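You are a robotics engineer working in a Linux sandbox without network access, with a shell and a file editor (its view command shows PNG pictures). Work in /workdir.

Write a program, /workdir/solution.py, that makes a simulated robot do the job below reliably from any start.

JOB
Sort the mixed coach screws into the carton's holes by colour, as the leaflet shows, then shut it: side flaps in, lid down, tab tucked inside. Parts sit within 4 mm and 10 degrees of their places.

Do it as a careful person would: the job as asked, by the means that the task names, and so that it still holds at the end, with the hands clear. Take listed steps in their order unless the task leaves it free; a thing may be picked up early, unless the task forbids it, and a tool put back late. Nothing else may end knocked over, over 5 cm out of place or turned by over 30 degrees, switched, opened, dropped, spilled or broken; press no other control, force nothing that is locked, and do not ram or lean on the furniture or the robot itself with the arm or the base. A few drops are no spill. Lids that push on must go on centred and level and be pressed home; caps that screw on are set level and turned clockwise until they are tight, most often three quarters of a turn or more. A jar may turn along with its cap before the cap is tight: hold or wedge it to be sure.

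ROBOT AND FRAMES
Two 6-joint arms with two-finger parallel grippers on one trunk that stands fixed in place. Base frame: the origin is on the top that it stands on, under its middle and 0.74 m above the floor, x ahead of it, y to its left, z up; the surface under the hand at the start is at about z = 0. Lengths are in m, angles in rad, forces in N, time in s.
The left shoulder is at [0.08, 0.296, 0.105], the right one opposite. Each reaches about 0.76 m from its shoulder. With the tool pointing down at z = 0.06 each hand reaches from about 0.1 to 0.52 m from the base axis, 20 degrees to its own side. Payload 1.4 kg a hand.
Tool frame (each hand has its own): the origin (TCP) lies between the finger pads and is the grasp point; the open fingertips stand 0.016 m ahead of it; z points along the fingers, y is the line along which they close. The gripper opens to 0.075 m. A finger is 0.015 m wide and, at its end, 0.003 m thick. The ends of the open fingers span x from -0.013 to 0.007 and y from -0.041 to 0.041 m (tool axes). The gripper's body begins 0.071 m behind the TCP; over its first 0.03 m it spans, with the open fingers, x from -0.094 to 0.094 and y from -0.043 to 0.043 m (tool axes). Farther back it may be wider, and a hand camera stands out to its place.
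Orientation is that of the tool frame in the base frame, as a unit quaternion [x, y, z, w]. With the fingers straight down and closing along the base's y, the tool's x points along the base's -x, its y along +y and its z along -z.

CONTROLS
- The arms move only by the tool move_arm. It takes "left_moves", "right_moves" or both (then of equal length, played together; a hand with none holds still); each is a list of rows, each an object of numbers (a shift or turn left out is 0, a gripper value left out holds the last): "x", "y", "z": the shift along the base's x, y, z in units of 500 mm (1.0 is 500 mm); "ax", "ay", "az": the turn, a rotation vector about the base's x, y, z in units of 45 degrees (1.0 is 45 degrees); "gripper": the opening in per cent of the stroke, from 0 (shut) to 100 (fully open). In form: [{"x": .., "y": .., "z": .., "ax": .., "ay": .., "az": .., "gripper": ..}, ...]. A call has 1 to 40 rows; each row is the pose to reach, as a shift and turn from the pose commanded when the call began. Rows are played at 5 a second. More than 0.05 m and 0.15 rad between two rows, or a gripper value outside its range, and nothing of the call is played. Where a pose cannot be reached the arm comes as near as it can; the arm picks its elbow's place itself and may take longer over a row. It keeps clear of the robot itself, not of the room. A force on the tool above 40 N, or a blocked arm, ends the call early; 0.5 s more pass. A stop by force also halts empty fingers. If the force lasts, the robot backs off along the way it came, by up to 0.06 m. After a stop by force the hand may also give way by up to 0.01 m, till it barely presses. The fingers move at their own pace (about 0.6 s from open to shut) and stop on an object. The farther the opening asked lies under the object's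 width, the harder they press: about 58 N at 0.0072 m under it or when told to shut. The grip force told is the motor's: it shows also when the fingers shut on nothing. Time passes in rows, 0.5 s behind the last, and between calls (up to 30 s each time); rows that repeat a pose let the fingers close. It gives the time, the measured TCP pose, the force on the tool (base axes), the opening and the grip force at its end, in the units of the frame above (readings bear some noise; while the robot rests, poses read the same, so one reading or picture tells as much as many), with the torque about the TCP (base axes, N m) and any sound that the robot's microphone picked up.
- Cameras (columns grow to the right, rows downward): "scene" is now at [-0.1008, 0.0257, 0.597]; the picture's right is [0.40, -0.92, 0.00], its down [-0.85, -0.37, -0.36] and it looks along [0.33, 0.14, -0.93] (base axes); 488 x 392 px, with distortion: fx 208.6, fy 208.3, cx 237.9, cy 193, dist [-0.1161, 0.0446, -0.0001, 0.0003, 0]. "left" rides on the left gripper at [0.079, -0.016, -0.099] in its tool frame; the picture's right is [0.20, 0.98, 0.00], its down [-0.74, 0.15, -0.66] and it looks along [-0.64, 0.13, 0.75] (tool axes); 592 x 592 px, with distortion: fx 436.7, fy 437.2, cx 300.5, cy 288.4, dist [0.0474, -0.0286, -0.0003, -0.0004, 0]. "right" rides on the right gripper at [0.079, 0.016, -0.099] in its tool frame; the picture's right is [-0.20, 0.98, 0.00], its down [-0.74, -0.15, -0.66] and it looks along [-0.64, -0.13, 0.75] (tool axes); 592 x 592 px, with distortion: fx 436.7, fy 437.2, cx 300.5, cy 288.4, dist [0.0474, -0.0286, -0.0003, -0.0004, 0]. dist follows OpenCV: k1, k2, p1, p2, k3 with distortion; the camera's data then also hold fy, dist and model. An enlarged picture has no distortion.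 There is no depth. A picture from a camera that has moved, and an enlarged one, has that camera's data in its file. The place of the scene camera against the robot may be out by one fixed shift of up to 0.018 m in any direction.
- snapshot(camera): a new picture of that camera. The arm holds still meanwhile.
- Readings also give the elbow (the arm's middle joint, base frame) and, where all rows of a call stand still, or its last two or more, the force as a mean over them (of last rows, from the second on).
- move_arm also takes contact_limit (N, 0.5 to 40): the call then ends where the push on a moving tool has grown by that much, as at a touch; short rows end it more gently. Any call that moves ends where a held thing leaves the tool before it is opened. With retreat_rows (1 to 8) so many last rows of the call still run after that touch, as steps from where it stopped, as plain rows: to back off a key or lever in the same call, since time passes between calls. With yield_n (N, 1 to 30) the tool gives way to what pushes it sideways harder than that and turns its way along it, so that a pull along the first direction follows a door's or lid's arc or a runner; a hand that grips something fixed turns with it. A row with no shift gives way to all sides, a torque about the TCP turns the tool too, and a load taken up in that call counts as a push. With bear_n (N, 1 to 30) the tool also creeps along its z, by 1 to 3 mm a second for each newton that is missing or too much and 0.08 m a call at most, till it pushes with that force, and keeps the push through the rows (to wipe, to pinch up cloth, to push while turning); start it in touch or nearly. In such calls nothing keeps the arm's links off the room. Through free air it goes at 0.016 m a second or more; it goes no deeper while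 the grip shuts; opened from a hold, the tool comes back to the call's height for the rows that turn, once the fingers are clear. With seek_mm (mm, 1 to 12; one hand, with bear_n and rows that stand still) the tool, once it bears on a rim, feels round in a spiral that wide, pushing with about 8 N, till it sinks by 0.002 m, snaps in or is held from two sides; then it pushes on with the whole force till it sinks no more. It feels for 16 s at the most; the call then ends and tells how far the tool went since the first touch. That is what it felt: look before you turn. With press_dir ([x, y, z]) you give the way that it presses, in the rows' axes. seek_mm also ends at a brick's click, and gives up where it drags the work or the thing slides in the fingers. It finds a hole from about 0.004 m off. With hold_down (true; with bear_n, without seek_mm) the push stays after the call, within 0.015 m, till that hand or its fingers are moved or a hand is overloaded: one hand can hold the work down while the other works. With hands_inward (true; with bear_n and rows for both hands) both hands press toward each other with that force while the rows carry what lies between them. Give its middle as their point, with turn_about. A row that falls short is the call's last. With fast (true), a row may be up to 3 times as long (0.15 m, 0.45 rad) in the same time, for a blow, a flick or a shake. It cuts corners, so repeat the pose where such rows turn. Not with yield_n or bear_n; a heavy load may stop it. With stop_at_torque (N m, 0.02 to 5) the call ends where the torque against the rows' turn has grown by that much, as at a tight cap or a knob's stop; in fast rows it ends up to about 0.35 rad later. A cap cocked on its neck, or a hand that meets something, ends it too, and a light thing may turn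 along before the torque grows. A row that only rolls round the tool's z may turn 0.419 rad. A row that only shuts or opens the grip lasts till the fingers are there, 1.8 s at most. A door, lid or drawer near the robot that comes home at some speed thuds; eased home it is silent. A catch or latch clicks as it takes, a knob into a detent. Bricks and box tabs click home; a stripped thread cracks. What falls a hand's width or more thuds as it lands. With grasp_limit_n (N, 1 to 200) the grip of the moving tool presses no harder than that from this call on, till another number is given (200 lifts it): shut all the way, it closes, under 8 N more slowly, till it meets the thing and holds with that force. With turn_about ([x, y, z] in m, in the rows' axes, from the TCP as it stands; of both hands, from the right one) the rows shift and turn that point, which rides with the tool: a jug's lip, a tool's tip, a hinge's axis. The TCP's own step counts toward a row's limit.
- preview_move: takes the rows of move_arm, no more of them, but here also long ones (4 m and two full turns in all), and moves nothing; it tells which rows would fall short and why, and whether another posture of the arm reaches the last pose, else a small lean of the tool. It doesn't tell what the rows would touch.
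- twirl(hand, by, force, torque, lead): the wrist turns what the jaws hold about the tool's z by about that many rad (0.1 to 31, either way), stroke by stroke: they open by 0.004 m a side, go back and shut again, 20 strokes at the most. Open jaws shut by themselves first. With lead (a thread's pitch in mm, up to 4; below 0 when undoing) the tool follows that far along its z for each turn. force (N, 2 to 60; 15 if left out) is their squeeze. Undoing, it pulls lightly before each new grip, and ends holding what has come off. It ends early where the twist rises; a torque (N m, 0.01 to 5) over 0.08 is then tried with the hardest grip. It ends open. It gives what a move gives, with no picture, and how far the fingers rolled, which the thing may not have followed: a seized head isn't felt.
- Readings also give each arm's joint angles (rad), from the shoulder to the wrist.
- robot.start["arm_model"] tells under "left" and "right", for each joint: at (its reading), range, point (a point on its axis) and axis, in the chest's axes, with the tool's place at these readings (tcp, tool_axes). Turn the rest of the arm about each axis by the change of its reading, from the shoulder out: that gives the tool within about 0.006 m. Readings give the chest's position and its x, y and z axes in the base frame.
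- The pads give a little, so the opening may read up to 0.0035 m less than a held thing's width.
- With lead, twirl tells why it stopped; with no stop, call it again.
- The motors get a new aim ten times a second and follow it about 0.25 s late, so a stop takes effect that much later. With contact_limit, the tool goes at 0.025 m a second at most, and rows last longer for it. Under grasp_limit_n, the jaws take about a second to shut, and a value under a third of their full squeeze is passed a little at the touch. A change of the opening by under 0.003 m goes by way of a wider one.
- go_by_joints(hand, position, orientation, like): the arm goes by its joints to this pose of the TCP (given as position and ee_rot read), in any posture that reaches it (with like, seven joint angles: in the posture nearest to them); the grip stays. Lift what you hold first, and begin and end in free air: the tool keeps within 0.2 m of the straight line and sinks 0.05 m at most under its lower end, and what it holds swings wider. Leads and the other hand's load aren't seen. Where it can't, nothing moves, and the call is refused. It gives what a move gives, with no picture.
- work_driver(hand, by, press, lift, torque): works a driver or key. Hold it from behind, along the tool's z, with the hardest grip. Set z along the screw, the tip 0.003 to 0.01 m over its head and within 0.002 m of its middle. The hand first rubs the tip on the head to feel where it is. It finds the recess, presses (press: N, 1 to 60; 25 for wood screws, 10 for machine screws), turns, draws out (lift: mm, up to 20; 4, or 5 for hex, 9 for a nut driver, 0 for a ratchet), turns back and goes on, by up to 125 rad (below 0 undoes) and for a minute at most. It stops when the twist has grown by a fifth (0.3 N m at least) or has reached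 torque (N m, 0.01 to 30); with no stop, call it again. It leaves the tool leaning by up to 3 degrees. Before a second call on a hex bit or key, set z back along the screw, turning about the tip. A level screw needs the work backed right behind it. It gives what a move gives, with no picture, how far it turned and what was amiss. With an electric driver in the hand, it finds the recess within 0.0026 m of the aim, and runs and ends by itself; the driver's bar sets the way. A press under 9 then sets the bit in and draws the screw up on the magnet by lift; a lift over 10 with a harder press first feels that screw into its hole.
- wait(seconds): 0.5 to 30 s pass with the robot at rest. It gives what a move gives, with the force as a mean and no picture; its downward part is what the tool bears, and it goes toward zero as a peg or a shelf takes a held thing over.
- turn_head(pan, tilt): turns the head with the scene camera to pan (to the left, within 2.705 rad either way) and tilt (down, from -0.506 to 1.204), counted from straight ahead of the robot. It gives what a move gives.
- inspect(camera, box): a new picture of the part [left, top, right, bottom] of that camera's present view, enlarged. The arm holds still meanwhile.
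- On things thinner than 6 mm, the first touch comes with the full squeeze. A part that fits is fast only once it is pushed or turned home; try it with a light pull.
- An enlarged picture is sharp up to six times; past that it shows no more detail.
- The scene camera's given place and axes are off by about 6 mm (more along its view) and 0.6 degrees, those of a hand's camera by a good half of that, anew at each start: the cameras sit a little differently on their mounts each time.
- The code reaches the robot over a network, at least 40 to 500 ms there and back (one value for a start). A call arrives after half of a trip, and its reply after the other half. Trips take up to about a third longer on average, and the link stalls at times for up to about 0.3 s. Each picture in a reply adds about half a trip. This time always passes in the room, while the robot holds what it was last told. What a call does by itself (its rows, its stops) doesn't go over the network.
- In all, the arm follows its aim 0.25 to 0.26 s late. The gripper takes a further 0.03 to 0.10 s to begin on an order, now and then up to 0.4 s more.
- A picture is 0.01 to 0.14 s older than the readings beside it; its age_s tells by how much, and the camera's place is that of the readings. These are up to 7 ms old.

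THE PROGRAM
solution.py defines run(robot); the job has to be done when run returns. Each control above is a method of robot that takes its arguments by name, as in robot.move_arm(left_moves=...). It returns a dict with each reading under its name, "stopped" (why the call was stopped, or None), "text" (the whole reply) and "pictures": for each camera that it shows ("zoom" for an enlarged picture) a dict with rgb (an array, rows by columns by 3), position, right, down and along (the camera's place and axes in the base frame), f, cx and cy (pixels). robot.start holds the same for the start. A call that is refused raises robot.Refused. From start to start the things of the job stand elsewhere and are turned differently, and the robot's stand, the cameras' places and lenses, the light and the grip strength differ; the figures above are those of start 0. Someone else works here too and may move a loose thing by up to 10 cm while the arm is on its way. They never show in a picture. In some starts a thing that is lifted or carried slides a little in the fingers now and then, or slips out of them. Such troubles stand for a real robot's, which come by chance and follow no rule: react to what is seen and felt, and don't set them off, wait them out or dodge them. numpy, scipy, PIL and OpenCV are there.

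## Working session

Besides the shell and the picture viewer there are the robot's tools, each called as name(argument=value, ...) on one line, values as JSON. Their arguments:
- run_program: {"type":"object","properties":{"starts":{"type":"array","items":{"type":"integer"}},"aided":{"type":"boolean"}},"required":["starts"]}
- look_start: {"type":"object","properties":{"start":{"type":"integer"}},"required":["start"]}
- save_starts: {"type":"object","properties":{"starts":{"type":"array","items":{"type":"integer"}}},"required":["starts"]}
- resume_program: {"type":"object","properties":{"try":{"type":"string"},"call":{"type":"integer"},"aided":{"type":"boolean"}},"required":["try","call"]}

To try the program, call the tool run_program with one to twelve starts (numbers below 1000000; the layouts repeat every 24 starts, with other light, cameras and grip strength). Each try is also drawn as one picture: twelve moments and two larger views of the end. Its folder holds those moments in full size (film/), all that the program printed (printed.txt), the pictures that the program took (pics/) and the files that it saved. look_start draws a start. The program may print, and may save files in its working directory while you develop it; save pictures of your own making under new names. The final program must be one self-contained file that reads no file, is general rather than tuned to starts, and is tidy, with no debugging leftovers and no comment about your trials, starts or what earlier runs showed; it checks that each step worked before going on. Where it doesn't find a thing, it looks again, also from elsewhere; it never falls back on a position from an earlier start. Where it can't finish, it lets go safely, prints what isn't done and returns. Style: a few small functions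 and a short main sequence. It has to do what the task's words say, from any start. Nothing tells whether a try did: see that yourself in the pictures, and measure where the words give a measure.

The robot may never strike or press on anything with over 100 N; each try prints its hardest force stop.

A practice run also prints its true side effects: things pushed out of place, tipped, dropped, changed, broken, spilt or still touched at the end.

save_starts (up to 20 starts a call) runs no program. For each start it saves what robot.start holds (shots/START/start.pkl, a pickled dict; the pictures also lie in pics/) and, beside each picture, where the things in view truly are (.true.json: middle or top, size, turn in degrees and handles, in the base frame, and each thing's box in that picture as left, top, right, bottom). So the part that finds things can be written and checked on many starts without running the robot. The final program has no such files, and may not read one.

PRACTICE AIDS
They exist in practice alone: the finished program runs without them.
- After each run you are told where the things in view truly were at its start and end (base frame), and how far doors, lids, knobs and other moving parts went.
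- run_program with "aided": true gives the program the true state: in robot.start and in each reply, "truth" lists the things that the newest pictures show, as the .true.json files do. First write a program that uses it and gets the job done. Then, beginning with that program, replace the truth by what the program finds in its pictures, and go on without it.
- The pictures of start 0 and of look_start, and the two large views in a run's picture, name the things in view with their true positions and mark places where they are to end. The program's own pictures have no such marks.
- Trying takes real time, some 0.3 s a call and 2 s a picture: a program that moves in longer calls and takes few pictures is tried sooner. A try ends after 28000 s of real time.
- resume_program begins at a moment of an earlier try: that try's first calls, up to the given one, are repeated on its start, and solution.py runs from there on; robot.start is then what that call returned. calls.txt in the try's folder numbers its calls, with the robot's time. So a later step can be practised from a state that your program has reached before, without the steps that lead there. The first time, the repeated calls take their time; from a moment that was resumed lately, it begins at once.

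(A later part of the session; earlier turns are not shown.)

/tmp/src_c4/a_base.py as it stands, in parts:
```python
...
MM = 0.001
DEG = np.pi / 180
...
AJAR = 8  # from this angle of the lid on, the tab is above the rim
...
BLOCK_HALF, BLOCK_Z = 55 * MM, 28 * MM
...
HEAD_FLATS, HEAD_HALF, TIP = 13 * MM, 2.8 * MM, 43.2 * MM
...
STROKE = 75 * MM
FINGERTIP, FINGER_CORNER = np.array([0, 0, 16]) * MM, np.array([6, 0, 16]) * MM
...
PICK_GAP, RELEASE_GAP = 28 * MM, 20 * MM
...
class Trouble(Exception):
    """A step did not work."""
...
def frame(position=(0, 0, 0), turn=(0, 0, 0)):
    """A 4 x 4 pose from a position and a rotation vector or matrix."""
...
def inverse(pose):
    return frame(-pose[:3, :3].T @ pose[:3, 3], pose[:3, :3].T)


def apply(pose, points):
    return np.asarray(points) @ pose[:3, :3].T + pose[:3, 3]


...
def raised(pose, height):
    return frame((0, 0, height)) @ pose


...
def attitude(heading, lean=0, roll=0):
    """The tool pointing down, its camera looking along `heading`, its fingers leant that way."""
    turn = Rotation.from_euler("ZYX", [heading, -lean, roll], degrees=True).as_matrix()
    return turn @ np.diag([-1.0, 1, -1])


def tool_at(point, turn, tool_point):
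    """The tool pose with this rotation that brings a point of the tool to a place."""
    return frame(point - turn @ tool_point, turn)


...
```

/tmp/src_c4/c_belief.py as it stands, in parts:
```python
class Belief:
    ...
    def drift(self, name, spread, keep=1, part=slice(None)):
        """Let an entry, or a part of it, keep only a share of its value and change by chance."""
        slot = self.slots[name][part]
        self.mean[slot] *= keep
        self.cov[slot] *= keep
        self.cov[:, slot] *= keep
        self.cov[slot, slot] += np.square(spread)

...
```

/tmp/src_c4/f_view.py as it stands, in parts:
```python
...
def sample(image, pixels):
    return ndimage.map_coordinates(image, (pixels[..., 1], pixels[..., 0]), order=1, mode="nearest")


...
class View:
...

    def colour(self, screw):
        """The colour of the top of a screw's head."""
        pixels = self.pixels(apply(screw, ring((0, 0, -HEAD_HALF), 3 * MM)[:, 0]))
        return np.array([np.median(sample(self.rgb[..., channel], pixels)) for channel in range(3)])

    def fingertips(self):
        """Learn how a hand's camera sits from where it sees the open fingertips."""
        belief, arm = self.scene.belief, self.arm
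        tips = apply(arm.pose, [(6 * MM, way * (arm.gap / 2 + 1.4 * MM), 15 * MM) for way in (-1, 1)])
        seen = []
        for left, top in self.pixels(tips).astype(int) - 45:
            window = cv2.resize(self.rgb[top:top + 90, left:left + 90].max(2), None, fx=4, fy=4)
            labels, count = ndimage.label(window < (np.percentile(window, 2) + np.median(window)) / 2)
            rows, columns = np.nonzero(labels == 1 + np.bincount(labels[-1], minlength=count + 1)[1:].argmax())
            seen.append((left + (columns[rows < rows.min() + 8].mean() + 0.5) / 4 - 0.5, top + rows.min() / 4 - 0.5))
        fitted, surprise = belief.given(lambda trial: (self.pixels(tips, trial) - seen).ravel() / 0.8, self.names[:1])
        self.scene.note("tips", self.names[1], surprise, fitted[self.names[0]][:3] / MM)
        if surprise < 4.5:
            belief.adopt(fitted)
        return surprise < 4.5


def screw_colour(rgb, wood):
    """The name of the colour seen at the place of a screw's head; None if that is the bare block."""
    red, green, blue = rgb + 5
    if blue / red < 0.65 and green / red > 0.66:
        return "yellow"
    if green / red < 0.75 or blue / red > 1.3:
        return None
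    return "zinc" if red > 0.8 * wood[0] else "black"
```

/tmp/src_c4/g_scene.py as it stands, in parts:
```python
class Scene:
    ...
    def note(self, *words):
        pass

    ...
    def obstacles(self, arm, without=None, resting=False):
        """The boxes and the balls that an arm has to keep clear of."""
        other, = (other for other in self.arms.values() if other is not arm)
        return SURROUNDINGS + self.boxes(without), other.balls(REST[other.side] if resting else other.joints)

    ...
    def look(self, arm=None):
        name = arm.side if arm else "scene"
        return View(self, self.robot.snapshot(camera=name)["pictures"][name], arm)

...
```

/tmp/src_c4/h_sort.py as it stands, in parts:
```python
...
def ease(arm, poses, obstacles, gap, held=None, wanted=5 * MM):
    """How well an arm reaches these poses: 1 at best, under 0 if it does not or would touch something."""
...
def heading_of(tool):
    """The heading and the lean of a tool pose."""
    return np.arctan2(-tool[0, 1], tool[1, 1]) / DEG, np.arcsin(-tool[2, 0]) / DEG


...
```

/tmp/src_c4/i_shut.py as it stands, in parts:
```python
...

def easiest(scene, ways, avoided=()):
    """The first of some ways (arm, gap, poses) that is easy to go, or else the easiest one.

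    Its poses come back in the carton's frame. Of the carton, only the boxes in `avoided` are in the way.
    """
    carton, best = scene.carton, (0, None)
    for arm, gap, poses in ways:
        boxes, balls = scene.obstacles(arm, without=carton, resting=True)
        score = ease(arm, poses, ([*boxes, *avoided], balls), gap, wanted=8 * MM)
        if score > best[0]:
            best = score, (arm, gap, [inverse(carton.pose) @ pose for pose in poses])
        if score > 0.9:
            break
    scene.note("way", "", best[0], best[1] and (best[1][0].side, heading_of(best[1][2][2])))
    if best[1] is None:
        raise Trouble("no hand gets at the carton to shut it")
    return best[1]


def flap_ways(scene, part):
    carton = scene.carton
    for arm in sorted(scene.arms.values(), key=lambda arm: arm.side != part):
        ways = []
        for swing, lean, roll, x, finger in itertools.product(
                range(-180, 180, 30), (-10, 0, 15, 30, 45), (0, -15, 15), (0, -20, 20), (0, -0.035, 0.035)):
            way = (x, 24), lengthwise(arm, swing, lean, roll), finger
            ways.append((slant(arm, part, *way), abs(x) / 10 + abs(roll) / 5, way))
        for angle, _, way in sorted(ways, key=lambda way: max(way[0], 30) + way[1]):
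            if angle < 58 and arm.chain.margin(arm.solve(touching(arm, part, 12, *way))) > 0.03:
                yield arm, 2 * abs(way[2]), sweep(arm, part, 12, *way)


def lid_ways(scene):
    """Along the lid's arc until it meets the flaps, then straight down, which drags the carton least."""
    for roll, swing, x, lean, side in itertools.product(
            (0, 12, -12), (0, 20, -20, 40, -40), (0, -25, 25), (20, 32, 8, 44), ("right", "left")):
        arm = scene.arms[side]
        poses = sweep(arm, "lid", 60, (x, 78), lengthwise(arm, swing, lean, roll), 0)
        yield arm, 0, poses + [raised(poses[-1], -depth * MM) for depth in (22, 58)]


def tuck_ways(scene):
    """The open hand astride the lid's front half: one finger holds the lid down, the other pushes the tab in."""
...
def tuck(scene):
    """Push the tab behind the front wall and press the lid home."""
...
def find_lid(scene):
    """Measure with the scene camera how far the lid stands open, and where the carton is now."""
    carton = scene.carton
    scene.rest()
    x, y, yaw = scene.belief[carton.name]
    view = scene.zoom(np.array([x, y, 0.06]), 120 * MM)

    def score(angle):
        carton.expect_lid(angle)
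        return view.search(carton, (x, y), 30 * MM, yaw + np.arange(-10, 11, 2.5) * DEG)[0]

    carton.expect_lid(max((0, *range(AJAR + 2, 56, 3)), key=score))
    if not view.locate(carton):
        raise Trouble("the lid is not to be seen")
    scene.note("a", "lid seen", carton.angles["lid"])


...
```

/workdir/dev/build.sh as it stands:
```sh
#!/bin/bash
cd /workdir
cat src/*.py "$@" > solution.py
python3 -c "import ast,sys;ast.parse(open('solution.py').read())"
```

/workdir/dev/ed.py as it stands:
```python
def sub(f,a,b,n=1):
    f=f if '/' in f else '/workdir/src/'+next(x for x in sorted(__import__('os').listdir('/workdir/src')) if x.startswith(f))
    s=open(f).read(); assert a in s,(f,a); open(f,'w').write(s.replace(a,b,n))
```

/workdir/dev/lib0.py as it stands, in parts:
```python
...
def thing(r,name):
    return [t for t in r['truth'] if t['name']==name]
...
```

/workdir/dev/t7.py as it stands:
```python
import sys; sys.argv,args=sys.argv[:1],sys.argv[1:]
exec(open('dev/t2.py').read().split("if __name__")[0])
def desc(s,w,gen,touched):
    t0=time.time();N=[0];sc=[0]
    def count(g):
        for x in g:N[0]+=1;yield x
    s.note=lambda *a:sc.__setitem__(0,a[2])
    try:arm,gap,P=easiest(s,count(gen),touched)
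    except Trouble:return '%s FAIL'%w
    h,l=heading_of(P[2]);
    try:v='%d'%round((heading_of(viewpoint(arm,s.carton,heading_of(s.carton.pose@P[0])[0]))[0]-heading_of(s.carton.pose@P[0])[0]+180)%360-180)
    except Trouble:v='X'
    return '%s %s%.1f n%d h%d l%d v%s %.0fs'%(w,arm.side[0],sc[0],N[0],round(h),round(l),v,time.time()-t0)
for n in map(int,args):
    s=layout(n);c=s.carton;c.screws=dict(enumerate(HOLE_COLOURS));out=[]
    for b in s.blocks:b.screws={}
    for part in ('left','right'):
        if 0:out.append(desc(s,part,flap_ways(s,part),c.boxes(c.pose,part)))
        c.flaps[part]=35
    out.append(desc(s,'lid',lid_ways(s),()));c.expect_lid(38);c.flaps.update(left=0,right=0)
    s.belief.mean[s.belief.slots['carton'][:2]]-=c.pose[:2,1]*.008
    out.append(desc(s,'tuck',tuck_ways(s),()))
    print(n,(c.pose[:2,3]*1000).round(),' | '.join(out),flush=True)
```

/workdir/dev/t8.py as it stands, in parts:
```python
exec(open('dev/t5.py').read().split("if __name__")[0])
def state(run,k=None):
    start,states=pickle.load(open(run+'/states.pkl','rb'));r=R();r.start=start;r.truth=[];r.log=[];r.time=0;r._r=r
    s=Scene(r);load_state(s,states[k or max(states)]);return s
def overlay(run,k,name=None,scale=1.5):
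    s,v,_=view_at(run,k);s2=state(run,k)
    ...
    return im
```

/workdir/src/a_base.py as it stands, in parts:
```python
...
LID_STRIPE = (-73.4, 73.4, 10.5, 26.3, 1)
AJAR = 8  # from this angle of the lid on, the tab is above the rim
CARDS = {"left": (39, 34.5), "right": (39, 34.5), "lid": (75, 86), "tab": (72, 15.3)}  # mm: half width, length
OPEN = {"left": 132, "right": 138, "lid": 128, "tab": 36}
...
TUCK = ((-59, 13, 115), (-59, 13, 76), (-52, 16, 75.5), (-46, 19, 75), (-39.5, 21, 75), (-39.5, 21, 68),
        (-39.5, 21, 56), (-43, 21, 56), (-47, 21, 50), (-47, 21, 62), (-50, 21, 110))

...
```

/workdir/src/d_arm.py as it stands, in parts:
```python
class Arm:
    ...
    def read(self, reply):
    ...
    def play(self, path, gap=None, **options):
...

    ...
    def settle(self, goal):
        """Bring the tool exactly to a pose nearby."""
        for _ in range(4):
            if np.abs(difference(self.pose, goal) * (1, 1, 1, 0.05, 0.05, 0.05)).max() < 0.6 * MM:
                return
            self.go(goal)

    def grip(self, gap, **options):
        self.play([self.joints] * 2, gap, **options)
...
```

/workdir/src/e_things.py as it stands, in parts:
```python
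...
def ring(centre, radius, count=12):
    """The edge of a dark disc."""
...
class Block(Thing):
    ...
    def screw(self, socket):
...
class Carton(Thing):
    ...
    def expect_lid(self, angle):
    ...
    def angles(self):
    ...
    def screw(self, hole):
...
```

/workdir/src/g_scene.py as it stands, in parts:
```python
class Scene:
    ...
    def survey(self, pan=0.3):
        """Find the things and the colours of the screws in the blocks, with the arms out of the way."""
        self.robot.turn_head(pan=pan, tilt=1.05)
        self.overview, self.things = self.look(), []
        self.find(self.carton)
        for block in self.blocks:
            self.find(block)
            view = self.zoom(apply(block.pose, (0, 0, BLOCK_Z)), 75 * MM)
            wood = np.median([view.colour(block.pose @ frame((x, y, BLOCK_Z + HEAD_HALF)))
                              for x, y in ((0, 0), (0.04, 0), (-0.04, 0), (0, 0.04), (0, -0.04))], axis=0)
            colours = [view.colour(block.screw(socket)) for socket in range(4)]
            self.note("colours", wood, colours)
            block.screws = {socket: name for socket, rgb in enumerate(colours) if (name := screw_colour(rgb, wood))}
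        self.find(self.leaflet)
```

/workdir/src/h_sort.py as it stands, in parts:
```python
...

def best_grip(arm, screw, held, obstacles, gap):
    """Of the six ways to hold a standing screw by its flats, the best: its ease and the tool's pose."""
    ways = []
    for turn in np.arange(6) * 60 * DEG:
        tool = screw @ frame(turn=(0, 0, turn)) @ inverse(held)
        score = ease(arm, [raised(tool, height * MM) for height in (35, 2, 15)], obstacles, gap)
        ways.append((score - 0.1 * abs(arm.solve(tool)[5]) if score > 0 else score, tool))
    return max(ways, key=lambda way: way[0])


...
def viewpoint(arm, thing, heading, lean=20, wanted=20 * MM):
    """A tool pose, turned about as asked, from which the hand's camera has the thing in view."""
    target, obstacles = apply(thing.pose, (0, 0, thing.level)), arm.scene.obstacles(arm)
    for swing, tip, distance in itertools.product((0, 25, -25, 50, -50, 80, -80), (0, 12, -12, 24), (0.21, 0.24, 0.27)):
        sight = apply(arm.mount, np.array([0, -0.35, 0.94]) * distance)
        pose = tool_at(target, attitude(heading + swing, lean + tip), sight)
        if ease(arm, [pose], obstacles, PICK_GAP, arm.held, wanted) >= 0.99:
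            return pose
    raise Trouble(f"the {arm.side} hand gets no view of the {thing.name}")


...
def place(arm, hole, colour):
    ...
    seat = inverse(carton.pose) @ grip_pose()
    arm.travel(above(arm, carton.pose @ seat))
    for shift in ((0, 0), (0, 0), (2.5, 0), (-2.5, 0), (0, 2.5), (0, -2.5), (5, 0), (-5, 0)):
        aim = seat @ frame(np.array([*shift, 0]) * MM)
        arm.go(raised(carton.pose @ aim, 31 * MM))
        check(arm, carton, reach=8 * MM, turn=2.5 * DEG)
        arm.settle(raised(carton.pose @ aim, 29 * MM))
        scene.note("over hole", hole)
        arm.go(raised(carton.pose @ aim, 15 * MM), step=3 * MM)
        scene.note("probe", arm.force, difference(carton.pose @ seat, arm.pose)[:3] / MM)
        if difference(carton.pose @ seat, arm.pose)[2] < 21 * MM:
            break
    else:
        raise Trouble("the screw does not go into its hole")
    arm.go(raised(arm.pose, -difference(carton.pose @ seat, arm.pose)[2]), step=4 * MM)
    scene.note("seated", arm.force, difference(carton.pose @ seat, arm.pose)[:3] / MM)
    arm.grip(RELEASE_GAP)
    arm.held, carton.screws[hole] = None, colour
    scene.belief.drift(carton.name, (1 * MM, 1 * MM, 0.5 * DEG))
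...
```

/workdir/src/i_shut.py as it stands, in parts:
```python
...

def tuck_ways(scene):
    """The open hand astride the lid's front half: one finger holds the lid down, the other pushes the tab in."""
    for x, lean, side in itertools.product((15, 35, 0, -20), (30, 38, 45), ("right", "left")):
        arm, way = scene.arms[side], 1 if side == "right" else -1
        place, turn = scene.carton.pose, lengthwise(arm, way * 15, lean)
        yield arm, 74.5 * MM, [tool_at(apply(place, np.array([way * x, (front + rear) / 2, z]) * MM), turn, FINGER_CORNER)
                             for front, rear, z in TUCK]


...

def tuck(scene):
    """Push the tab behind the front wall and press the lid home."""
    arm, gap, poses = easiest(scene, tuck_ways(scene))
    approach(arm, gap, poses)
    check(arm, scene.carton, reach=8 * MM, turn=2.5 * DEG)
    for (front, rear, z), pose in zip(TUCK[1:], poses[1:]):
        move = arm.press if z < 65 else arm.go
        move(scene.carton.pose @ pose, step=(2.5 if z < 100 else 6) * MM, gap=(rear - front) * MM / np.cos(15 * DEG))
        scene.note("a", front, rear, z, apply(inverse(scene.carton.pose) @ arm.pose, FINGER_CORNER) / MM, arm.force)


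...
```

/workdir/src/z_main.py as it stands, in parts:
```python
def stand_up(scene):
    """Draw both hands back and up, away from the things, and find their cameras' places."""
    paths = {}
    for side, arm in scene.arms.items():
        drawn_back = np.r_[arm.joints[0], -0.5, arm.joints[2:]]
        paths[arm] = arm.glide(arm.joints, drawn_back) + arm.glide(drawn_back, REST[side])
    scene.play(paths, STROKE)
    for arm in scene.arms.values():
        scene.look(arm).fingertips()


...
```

```bash
cd /workdir && python3 - <<'E'
exec(open('/workdir/dev/ed.py').read())
# fingertips against a backdrop
sub('f','''    def fingertips(self):
        """Learn how a hand's camera sits from where it sees the open fingertips."""
        belief, arm = self.scene.belief, self.arm
''','''    def fingertips(self, backdrop):
        """Learn how a hand's camera sits from where the open fingertips darken a view taken with shut fingers."""
        belief, arm, shade = self.scene.belief, self.arm, (self.rgb.max(2) + 1) / (backdrop.rgb.max(2) + 1)
''')
sub('f','''            window = cv2.resize(self.rgb[top:top + 90, left:left + 90].max(2), None, fx=4, fy=4)
            labels, count = ndimage.label(window < (np.percentile(window, 2) + np.median(window)) / 2)
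            rows, columns = np.nonzero(labels == 1 + np.bincount(labels[-1], minlength=count + 1)[1:].argmax())
''','''            window = cv2.resize(shade[top:top + 90, left:left + 90], None, fx=4, fy=4)
            labels, _ = ndimage.label(window < (np.percentile(window, 2) + np.median(window)) / 2)
            rows, columns = np.nonzero(labels == 1 + np.bincount(labels.ravel())[1:].argmax())
''')
sub('z','''    scene.play(paths, STROKE)
    for arm in scene.arms.values():
        scene.look(arm).fingertips()
''','''    scene.play(paths, 0)
    for arm in scene.arms.values():
        backdrop = scene.look(arm)
        arm.grip(STROKE)
        scene.look(arm).fingertips(backdrop)
''')
# colours
sub('f','''    def colour(self, screw):
        """The colour of the top of a screw's head."""
        pixels = self.pixels(apply(screw, ring((0, 0, -HEAD_HALF), 3 * MM)[:, 0]))
        return np.array([np.median(sample(self.rgb[..., channel], pixels)) for channel in range(3)])
''','''    def colours(self, points):
        return np.array([sample(channel, self.pixels(points)) for channel in np.moveaxis(self.rgb, 2, 0)]) + 10

    def screw_colour(self, screw, wood):
        """The name of the colour of a screw that stands on something brown; None if no screw is there."""
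        head = np.vstack([ring((0, 0, -HEAD_HALF), radius * MM)[:, 0] for radius in (2, 3.5, 5)])
        shank = np.vstack([ring((0, 0, depth * MM), 2.5 * MM, 6)[:, 0] for depth in range(0, 20, 3)])
        _, green, blue = self.colours(apply(screw, np.vstack([head, shank])))
        if np.percentile(1 - blue / green, 90) > 0.47:  # glare may whiten the head, but not the shank
            return "yellow"
        red, green, _ = np.median(self.colours(apply(screw, head)), axis=1)
        return None if green < 0.83 * red else "zinc" if green > 0.8 * wood[0] else "black"
''')
s=open('/workdir/src/f_view.py').read(); s=s[:s.index('\n\ndef screw_colour(rgb')]; open('/workdir/src/f_view.py','w').write(s)
sub('g','''            wood = np.median([view.colour(block.pose @ frame((x, y, BLOCK_Z + HEAD_HALF)))
                              for x, y in ((0, 0), (0.04, 0), (-0.04, 0), (0, 0.04), (0, -0.04))], axis=0)
            colours = [view.colour(block.screw(socket)) for socket in range(4)]
            self.note("colours", wood, colours)
            block.screws = {socket: name for socket, rgb in enumerate(colours) if (name := screw_colour(rgb, wood))}
''','''            wood = np.median(view.colours(apply(block.pose, ring((0, 0, BLOCK_Z), 45 * MM, 24)[:, 0])), axis=1)
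            block.screws = {socket: name for socket in range(4) if (name := view.screw_colour(block.screw(socket), wood))}
            self.note("colours", block.screws)
''')
# viewpoint
sub('h','''    for swing, tip, distance in itertools.product((0, 25, -25, 50, -50, 80, -80), (0, 12, -12, 24), (0.21, 0.24, 0.27)):
        sight = apply(arm.mount, np.array([0, -0.35, 0.94]) * distance)
        pose = tool_at(target, attitude(heading + swing, lean + tip), sight)
        if ease(arm, [pose], obstacles, PICK_GAP, arm.held, wanted) >= 0.99:
            return pose
    raise Trouble(f"the {arm.side} hand gets no view of the {thing.name}")
''','''    poses = (tool_at(target, attitude(heading + swing, lean + tip), apply(arm.mount, np.array([0, -up, 0.94]) * far))
             for up, swing, tip, far in itertools.product(
                 (0.35, 0.5, 0.1), (0, 25, -25, 50, -50, 80, -80), (0, 12, -12, 24), (0.21, 0.24, 0.27)))
    return easiest(poses, lambda pose: ease(arm, [pose], obstacles, PICK_GAP, arm.held, wanted),
                   f"the {arm.side} hand gets no view of the {thing.name}")
''')
sub('h','''def best_grip(''','''def easiest(ways, rate, trouble):
    """The first of some ways that is easy to go, or else the easiest one."""
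    best = (0, None)
    for way in ways:
        best = max(best, (rate(way), way), key=lambda pair: pair[0])
        if best[0] > 0.9:
            break
    if best[0] <= 0:
        raise Trouble(trouble)
    return best[1]


def best_grip(''')
s=open('/workdir/src/i_shut.py').read()
a=s.index('def easiest(');b=s.index('def flap_ways')
s=s[:a]+'''def choose(scene, ways, avoided=()):
    """An easy one of some ways (arm, gap, poses), with its poses in the carton's frame.

    Of the carton, only the boxes in `avoided` are in the way.
    """
    def rate(way):
        arm, gap, poses = way
        boxes, balls = scene.obstacles(arm, without=scene.carton, resting=True)
        return ease(arm, poses, ([*boxes, *avoided], balls), gap, wanted=8 * MM)

    arm, gap, poses = easiest(ways, rate, "no hand gets at the carton to shut it")
    scene.note("way", "", rate((arm, gap, poses)), arm.side, heading_of(poses[2]))
    return arm, gap, [inverse(scene.carton.pose) @ pose for pose in poses]


'''+s[b:]
s=s.replace('easiest(scene,','choose(scene,')
open('/workdir/src/i_shut.py','w').write(s)
sub('i','''    carton.expect_lid(max((0, *range(AJAR + 2, 56, 3)), key=score))
''','''    carton.expect_lid(max(range(0, 56, 4), key=score))
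    scene.belief.drift(carton.name, (4 * MM, 4 * MM, 2 * DEG))
''')
sub('a','''AJAR = 8  # from this angle of the lid on, the tab is above the rim
''','')
sub('i','for depth in (22, 58)','for depth in (25, 58)')
E
sed -i 's/easiest(s,count/choose(s,count/' dev/t7.py; python3 dev/t2.py 10 6 ; (python3 dev/t7.py $(seq 0 11) > /tmp/a.txt 2>&1 & python3 dev/t7.py $(seq 12 23) > /tmp/b.txt 2>&1; wait); cat /tmp/a.txt /tmp/b.txt
```

```text
10 2 16s l0:8 0.9 50/25 | l1:8 0.7 -25/0 | r2:22 0.9  | r3:22 0.9  | r4:22 0.9  | l5:22 0.6 -25/0 | l7:8 0.9 50/0 | r6:22 0.9 
6 2 13s l0:22 0.9  | l1:22 0.9  | r2:22 0.8  | r3:29 0.8 50/0 | r4:22 0.8 50/0 | l5:22 0.9  | l6:22 0.9  | r7:22 0.9 
0 [167. 138.] lid l1.0 n2 h0 l20 v0 0s | tuck r1.0 n1 h-165 l30 v0 0s
1 [123.  13.] lid r1.0 n1 h180 l20 v0 0s | tuck r1.0 n3 h-165 l38 v0 0s
2 [170. 185.] lid l1.0 n2 h0 l20 v0 0s | tuck r1.0 n1 h-165 l30 v0 0s
3 [182. 146.] lid l1.0 n2 h0 l20 v0 0s | tuck r1.0 n1 h-165 l30 v0 0s
4 [175. 137.] lid l1.0 n2 h0 l20 v0 0s | tuck r1.0 n1 h-165 l30 v0 0s
5 [207.  52.] lid r1.0 n1 h180 l20 v0 0s | tuck r1.0 n1 h-165 l30 v0 0s
6 [198. 179.] lid r1.0 n3 h180 l32 v0 0s | tuck r1.0 n1 h-165 l30 v0 0s
7 [205. 131.] lid l1.0 n2 h0 l20 v0 0s | tuck r1.0 n1 h-165 l30 v0 0s
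8 [138. 112.] lid r1.0 n1 h-180 l20 v0 0s | tuck r1.0 n1 h-165 l30 v0 0s
9 [152. 156.] lid r1.0 n1 h180 l20 v0 0s | tuck r1.0 n1 h-165 l30 v0 0s
10 [179. 148.] lid l1.0 n2 h0 l20 v0 0s | tuck r1.0 n1 h-165 l30 v0 0s
11 [140.  41.] lid r1.0 n1 h-180 l20 v0 0s | tuck r1.0 n1 h-165 l30 v0 0s
12 [129.  66.] lid r1.0 n1 h180 l20 v0 0s | tuck r1.0 n1 h-165 l30 v0 0s
13 [159. 110.] lid r1.0 n1 h-180 l20 v0 0s | tuck r1.0 n1 h-165 l30 v0 0s
14 [116.  96.] lid r0.9 n1 h180 l20 v0 0s | tuck r1.0 n1 h-165 l30 v0 0s
15 [170. 153.] lid l1.0 n2 h0 l20 v0 0s | tuck r1.0 n1 h-165 l30 v0 0s
16 [193. 162.] lid l1.0 n2 h0 l20 v0 0s | tuck r1.0 n1 h-165 l30 v0 0s
17 [138. 104.] lid r1.0 n1 h-180 l20 v0 0s | tuck r1.0 n1 h-165 l30 v0 0s
18 [173. 180.] lid r1.0 n3 h180 l32 v0 0s | tuck r1.0 n1 h-165 l30 v0 0s
19 [180.  28.] lid r0.9 n1 h180 l20 v0 0s | tuck r1.0 n1 h-165 l30 v0 0s
20 [112.  92.] lid r1.0 n1 h180 l20 v0 0s | tuck l1.0 n2 h-15 l30 v0 0s
21 [123.  69.] lid r1.0 n1 h-180 l20 v0 0s | tuck r1.0 n1 h-165 l30 v0 0s
22 [140. 112.] lid r1.0 n1 h180 l20 v0 0s | tuck r1.0 n1 h-165 l30 v0 0s
23 [176. 108.] lid r1.0 n1 h-180 l20 v0 0s | tuck r1.0 n1 h-165 l30 v0 0s
```

```bash
cd /workdir && sed -n '/way/,$p' runs/034_start4/notes.txt | grep -v locate | cut -c1-170; grep -h probe runs/034_*/notes.txt | awk '{print $NF}' | tr '\n' ' '; grep -v locate runs/033_start1/notes.txt | cut -c1-170
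```

```text
#205 t327 way  1 [left [86 15]]
   TEXT heard: thud
#212 t348 a left C[183 138] -88.0 L -0.0 R 138.1 lid 128.8 tab 36.0
#213 t350 a left C[183 138] -88.0 L 35.1 R 138.1 lid 128.9 tab 36.0
#213 t350 way  1 [right [94 15]]
   TEXT heard: thud
#221 t375 a right C[183 138] -88.0 L 35.2 R -0.0 lid 129.1 tab 36.0
#222 t378 a right C[183 138] -88.0 L 35.3 R 35.2 lid 129.2 tab 36.0
#222 t378 way  1 [left [-1.83e-14 20]]
#228 t397 a lid top C[183 138] -88.0 L 35.3 R 35.2 lid 61.3 tab 35.9
#230 t414 a past flaps C[183 138] -88.0 L 29.3 R 29.3 lid 56.5 tab 35.9
#232 t425 a low C[183 138] -88.0 L 5.9 R 5.9 lid 13.5 tab 35.9
#233 t427 a lid C[183 138] -88.0 L 14.4 R 14.4 lid 35.6 tab 35.9
#235 t432 a lid seen 35.8 C[183 138] -88.0 L 14.4 lid 35.6 tab 35.9
#235 t432 way  1 [right [-165 30]]
#241 t448 a -59 13 76 [ 13.91 -23.45  74.76] [0.  0.  0.3] C[183 138] -88.0 L 11.1 R 11.1 lid 28.1 tab 35.9
#242 t449 a -52 16 75.5 [ 15.24 -18.2   74.92] [ 0.9 -0.6 -0.8] C[183 138] -88.0 L 11.8 R 11.8 lid 29.9 tab 35.9
#243 t450 a -46 19 75 [ 16.24 -13.69  74.48] [-0.1 -0.5 -0.5] C[183 138] -88.0 L 12.6 R 12.6 lid 31.7 tab 35.9
#244 t451 a -39.5 21 75 [ 14.81 -10.6   75.28] [-0.8 -0.4  0.8] C[182 138] -88.0 L 13.8 R 13.8 lid 34.5 tab 18.6
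#245 t453 a -39.5 21 68 [ 12.81 -10.38  73.07] [0.8 0.9 2.5] C[182 138] -88.0 L 13.1 R 13.1 lid 32.9 tab 5.8
   TEXT heard: thud
#246 t455 a -39.5 21 56 [14.99 -9.28 56.  ] [-1.4 -0.4  5.4] C[182 138] -88.0 L 7.5 R 7.5 lid 18.2 tab -11.5
#247 t456 a -43 21 56 [ 15.   -11.01  56.01] [-0.1  0.3  5.2] C[183 138] -88.0 L 6.4 R 6.4 lid 14.9 tab -6.6
#248 t457 a -47 21 50 [ 15.   -13.02  50.  ] [-0.5 -0.7  6.7] C[182 138] -88.0 L 4.3 R 4.3 lid 8.3 tab 2.4
   TEXT heard: thud
#249 t459 a -47 21 62 [ 15.   -13.02  62.01] [-2.1 -1.7 -0.3] C[183 138] -87.0 L 4.3 R 4.3 lid 8.5 tab 13.3
#250 t461 a -50 21 110 [ 17.08 -12.04  99.79] [-0.6 -1.1 -1.8] C[183 138] -87.0 L 11.5 R 11.5 lid 29.1 tab 26.6
#252 t466 a lid seen 29.5 C[183 138] -87.0 L 11.5 lid 29.1 tab 26.6
#252 t466 way  1 [right [-165 30]]
#258 t482 a -59 13 76 [ 13.15 -23.69  75.74] [ 1.  -0.5  0.6] C[183 138] -87.0 L 11.5 R 11.5 lid 29.1 tab 26.6
#259 t483 a -52 16 75.5 [ 15.09 -17.67  74.73] [0.1 2.6 0.9] C[183 138] -88.0 L 11.5 R 11.5 lid 29.0 tab 26.6
#260 t484 a -46 19 75 [ 16.21 -13.83  75.1 ] [-0.5 -0.5 -0.5] C[183 138] -88.0 L 11.5 R 11.5 lid 29.1 tab 26.7
#261 t485 a -39.5 21 75 [ 15.3  -11.31  75.4 ] [-0.7 -0.8 -0.3] C[183 138] -87.0 L 12.3 R 12.3 lid 31.1 tab 16.9
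#262 t487 a -39.5 21 68 [ 13.61 -10.16  72.63] [-0.8  0.2  0.3] C[183 138] -87.0 L 11.6 R 11.6 lid 29.4 tab 8.0
   TEXT heard: thud
#263 t489 a -39.5 21 56 [15.   -9.28 55.99] [-2.5 -1.5  2.9] C[184 138] -87.0 L 4.7 R 4.7 lid 9.7 tab -1.6
#264 t490 a -43 21 56 [ 15.   -11.01  56.01] [-0.2  0.2  1.6] C[184 138] -87.0 L 2.7 R 2.7 lid 3.2 tab 3.4
   TEXT heard: thud, thud
#265 t491 a -47 21 50 [ 15.01 -13.02  50.  ] [-0.9 -3.9  3.7] C[185 138] -87.0 L 1.5 R 1.5 lid -0.0 tab 5.8
#266 t493 a -47 21 62 [ 15.01 -13.02  62.  ] [ 1.1  0.6 -0.2] C[185 138] -87.0 L 1.5 R 1.5 lid 0.0 tab 5.8
#267 t496 a -50 21 110 [ 15.   -11.42 101.43] [ 0.4  0.  -0.8] C[185 138] -87.0 L 1.5 R 1.5 lid 0.0 tab 5.8
#269 t500 a lid seen 0.527 C[185 138] -87.0 L 1.5 lid 0.0 tab 5.8
real 698 s cpu 79
15.43] 18.08] 18.08] 20.32] 17.21] 15.75] 17.69] 18.18] 17.37] 14.67] 14.91] 14.63] 13.77] 15.34] 15.48] ] 17.06] 19.27] 16.05] 15.24] 16.39] 17.63] 17.04] 17.89] 17.88] 17.52] 19.43] 16.73] 16.35] 17.98] 15.36] 12.84] #234 t0 a lid seen 34.7 C[132  13] -71.0 R 13.7
#234 t0 way  1 [right [-165 30]]
#240 t447 a -59 13 76 [ 14.24 -22.86  78.51] [ 0.  -0.3  0.1] C[132  13] -71.0 L 11.3 R 11.3 lid 28.7 tab 35.8
#241 t448 a -52 16 75 [ 15.14 -19.08  73.88] [-1.1 -0.3  0.9] C[132  13] -71.0 L 9.4 R 9.4 lid 23.7 tab 35.8
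#242 t449 a -46 19 75 [ 14.66 -14.92  74.  ] [-0.7 -0.8  0.2] C[132  13] -71.0 L 10.3 R 10.3 lid 26.2 tab 35.8
   TEXT heard: thud, thud
#243 t451 a -40 21 75 [ 14.71 -10.56  75.55] [-0.3 -0.3 -0.5] C[132  13] -71.0 L 11.4 R 11.4 lid 28.8 tab 15.3
#244 t452 a -40 21 70 [14.82 -9.21 73.46] [0.3 0.1 0.1] C[132  13] -71.0 L 11.1 R 11.1 lid 28.2 tab 7.0
   TEXT heard: thud
#245 t453 a -40 21 66 [13.66 -8.67 66.84] [0.4 0.8 1.3] C[132  13] -71.0 L 6.8 R 6.8 lid 16.3 tab -3.8
#246 t454 a -40 21 63 [14.99 -9.5  63.  ] [ 0.1 -0.8  2.1] C[132  13] -71.0 L 4.9 R 4.9 lid 10.4 tab -1.8
#247 t455 a -40 21 60 [15.   -9.51 60.  ] [ 0.2 -0.4  2.7] C[132  13] -71.0 L 4.4 R 4.4 lid 8.6 tab -0.4
#248 t456 a -40 21 56 [15.   -9.51 56.  ] [-1.  -1.2  4.7] C[132  13] -71.0 L 3.4 R 3.4 lid 5.6 tab 2.1
   TEXT heard: thud, thud
#249 t458 a -43.5 21 56 [ 15.01 -11.25  56.01] [-0.2 -0.4  2.4] C[132  13] -71.0 L 1.5 R 1.5 lid -0.0 tab 5.8
#250 t459 a -47 21 48 [ 15.   -13.01  48.  ] [-0.4 -2.7 10. ] C[132  13] -71.0 L 1.5 R 1.5 lid -0.0 tab 5.8
#251 t461 a -47 21 62 [ 14.99 -13.03  62.02] [ 0.3  0.3 -0.2] C[133  13] -71.0 L 1.5 R 1.5 lid 0.0 tab 5.8
Traceback (most recent call last):
  File "solution.py", line 1264, in run
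    try: _run(rec)
         ~~~~^^^^^
  File "solution.py", line 1278, in _run
    experiment(s)
    ~~~~~~~~~~^^^
  File "solution.py", line 1284, in experiment
    tuck(s)
    ~~~~^^^
  File "solution.py", line 1142, in tuck
    move(scene.carton.pose @ pose, step=(2.5 if z < 100 else 6) * MM, gap=(rear - front) * MM / np.cos(15 * DEG))
    ~~~~^^^^^^^^^^^^^^^^^^^^^^^^^^^^^^^^^^^^^^^^^^^^^^^^^^^^^^^^^^^^^^^^^^^^^^^^^^^^^^^^^^^^^^^^^^^^^^^^^^^^^^^^^
  File "solution.py", line 403, in go
    return self.play(self.line(*goals, step=step), gap, **options)
           ~~~~~~~~~^^^^^^^^^^^^^^^^^^^^^^^^^^^^^^^^^^^^^^^^^^^^^^
  File "solution.py", line 400, in play
    return self.scene.play({self: path}, gap, **options)
           ~~~~~~~~~~~~~~~^^^^^^^^^^^^^^^^^^^^^^^^^^^^^^
  File "solution.py", line 779, in play
    reply = self.robot.move_arm(**moves, **options)
  File "solution.py", line 1221, in call
    r = getattr(s._r, name)(**kw)
Refused: 100.76688155991475 is not a number from 0 to 100
real 51 s cpu 4
```

```bash
cd /workdir && python3 - <<'E'
exec(open('dev/t8.py').read())
for run,ks in (('runs/034_start4',list(range(241,251))+list(range(258,268))),('runs/033_start1',range(240,252))):
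    start,states=pickle.load(open(run+'/states.pkl','rb'));_,log=pickle.load(open(run+'/log.pkl','rb'));b=min(states)
    for k in ks:
        s=state(run,k-1);a=s.arms['right'];r=log[k-1-b][2];a.read(r);T={t['name']:t for t in r['truth']}
        print(k,apply(inverse(s.carton.pose)@a.pose,FINGER_CORNER+(0,a.gap/2,0))/MM,apply(inverse(s.carton.pose)@a.pose,FINGER_CORNER-(0,a.gap/2,0))/MM,a.force,T['coach screw carton lid']['now'],T['coach screw carton tab']['now'])
E
```

```text
241 [ 23.61 -59.57  74.78] [ 4.2  12.67 74.74] [0.  0.  0.3] 28.1 35.9
242 [ 24.43 -52.44  75.03] [ 6.05 16.04 74.8 ] [ 0.9 -0.6 -0.8] 29.9 35.9
243 [ 24.86 -45.96  74.42] [ 7.62 18.58 74.53] [-0.1 -0.5 -0.5] 31.7 35.9
244 [ 22.8  -40.82  75.42] [ 6.82 19.61 75.14] [-0.8 -0.4  0.8] 34.5 18.6
245 [ 21.08 -40.67  72.88] [ 4.55 19.92 73.26] [0.8 0.9 2.5] 32.9 5.8
246 [ 20.09 -39.3   64.13] [ 3.61 21.6  64.75] [-1.4 -0.4  5.4] 18.2 -11.5
247 [ 20.52 -40.94  62.55] [ 2.98 22.99 63.08] [-0.1  0.3  5.2] 14.9 -6.6
248 [ 20.36 -43.84  58.87] [ 2.37 23.9  59.71] [-0.5 -0.7  6.7] 8.3 2.4
249 [ 23.6  -44.24  60.73] [ 5.76 23.55 60.88] [-2.1 -1.7 -0.3] 8.5 13.3
250 [ 26.44 -47.42 100.22] [ 7.72 23.34 99.37] [-0.6 -1.1 -1.8] 29.1 26.6
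258 [ 22.8  -58.99  75.68] [ 3.5  11.62 75.81] [ 1.  -0.5  0.6] 29.1 26.6
259 [ 24.18 -51.68  74.66] [ 6.01 16.34 74.8 ] [0.1 2.6 0.9] 29.0 26.6
260 [ 24.82 -46.3   74.99] [ 7.6  18.65 75.21] [-0.5 -0.5 -0.5] 29.1 26.7
261 [ 23.31 -41.46  75.66] [ 7.29 18.85 75.14] [-0.7 -0.8 -0.3] 31.1 16.9
262 [ 21.62 -40.31  72.68] [ 5.6  20.   72.58] [-0.8  0.2  0.3] 29.4 8.0
263 [ 21.02 -39.05  61.24] [ 4.63 21.67 61.71] [-2.5 -1.5  2.9] 9.7 -1.6
264 [ 21.39 -40.33  58.47] [ 4.05 23.45 59.22] [-0.2  0.2  1.6] 3.2 3.4
265 [ 21.41 -43.58  56.44] [ 2.84 24.63 57.3 ] [-0.9 -3.9  3.7] -0.0 5.8
266 [ 24.47 -44.06  58.83] [ 5.85 24.14 58.91] [ 1.1  0.6 -0.2] 0.0 5.8
267 [ 24.79 -46.95 101.55] [  5.21  24.11 101.3 ] [ 0.4  0.  -0.8] 0.0 5.8
240 [ 23.97 -58.81  78.4 ] [ 4.5  13.1  78.62] [ 0.  -0.3  0.1] 28.7 35.8
241 [ 24.31 -53.17  73.94] [ 5.97 15.01 73.82] [-1.1 -0.3  0.9] 23.7 35.8
242 [ 23.39 -47.67  74.02] [ 5.92 17.84 73.98] [-0.7 -0.8  0.2] 26.2 35.8
243 [ 22.94 -41.33  75.67] [ 6.47 20.21 75.44] [-0.3 -0.3 -0.5] 28.8 15.3
244 [ 23.03 -39.98  73.47] [ 6.61 21.57 73.45] [0.3 0.1 0.1] 28.2 7.0
245 [ 21.91 -39.43  66.76] [ 5.42 22.1  66.91] [0.4 0.8 1.3] 16.3 -3.8
246 [ 22.49 -39.6   64.1 ] [ 5.61 22.24 64.21] [ 0.1 -0.8  2.1] 10.4 -1.8
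247 [ 22.21 -39.85  62.87] [ 5.41 21.9  63.2 ] [ 0.2 -0.4  2.7] 8.6 -0.4
248 [ 22.35 -39.66  61.19] [ 5.63 22.01 61.5 ] [-1.  -1.2  4.7] 5.6 2.1
249 [ 22.35 -41.58  59.14] [ 4.72 22.95 59.7 ] [-0.2 -0.4  2.4] -0.0 5.8
250 [ 21.3  -44.04  58.18] [ 2.96 24.24 59.15] [-0.4 -2.7 10. ] -0.0 5.8
251 [ 24.07 -45.92  60.04] [ 5.69 22.45 60.28] [ 0.3  0.3 -0.2] 0.0 5.8
```

```bash
cd /workdir && python3 - <<'E'
exec(open('/workdir/dev/ed.py').read())
sub('a','(-39.5, 21, 56), (-43, 21, 56), (-47, 21, 50), (-47, 21, 62), (-50, 21, 110))','(-39.5, 21, 56), (-40.5, 21, 51), (-42.5, 21, 46), (-47, 21, 46), (-47, 21, 62), (-50, 21, 120))')
sub('h','raised(carton.pose @ aim, 15 * MM)','raised(carton.pose @ aim, 12 * MM)')
sub('h','[2] < 21 * MM','[2] < 19.5 * MM')
sub('i','def tuck_ways(scene):','def tuck_ways(scene, shift):')
sub('i','(front + rear) / 2, z]','(front + rear) / 2 + shift, z]')
sub('i','def tuck(scene):','def tuck(scene, shift):')
sub('i','tuck_ways(scene))','tuck_ways(scene, shift))')
sub('i','''    for _ in range(4):
        find_lid(scene)
        if scene.carton.angles["lid"] < 5:
            return
        tuck(scene)
''','''    for shift in (0, 0, 1.2, -1.2, 2.4, 0):
        find_lid(scene)
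        if scene.carton.angles["lid"] < 3:
            return
        tuck(scene, shift)
''')
sub('i','''        scene.note("a", front, rear, z, apply(inverse(scene.carton.pose) @ arm.pose, FINGER_CORNER) / MM, arm.force)
''','''        scene.note("a", front, rear, z, arm.force)
''')
sub('/workdir/dev/t7.py','tuck_ways(s)','tuck_ways(s,0)')
E
dev/build.sh dev/dbg.py
```

```text
(no output)
```

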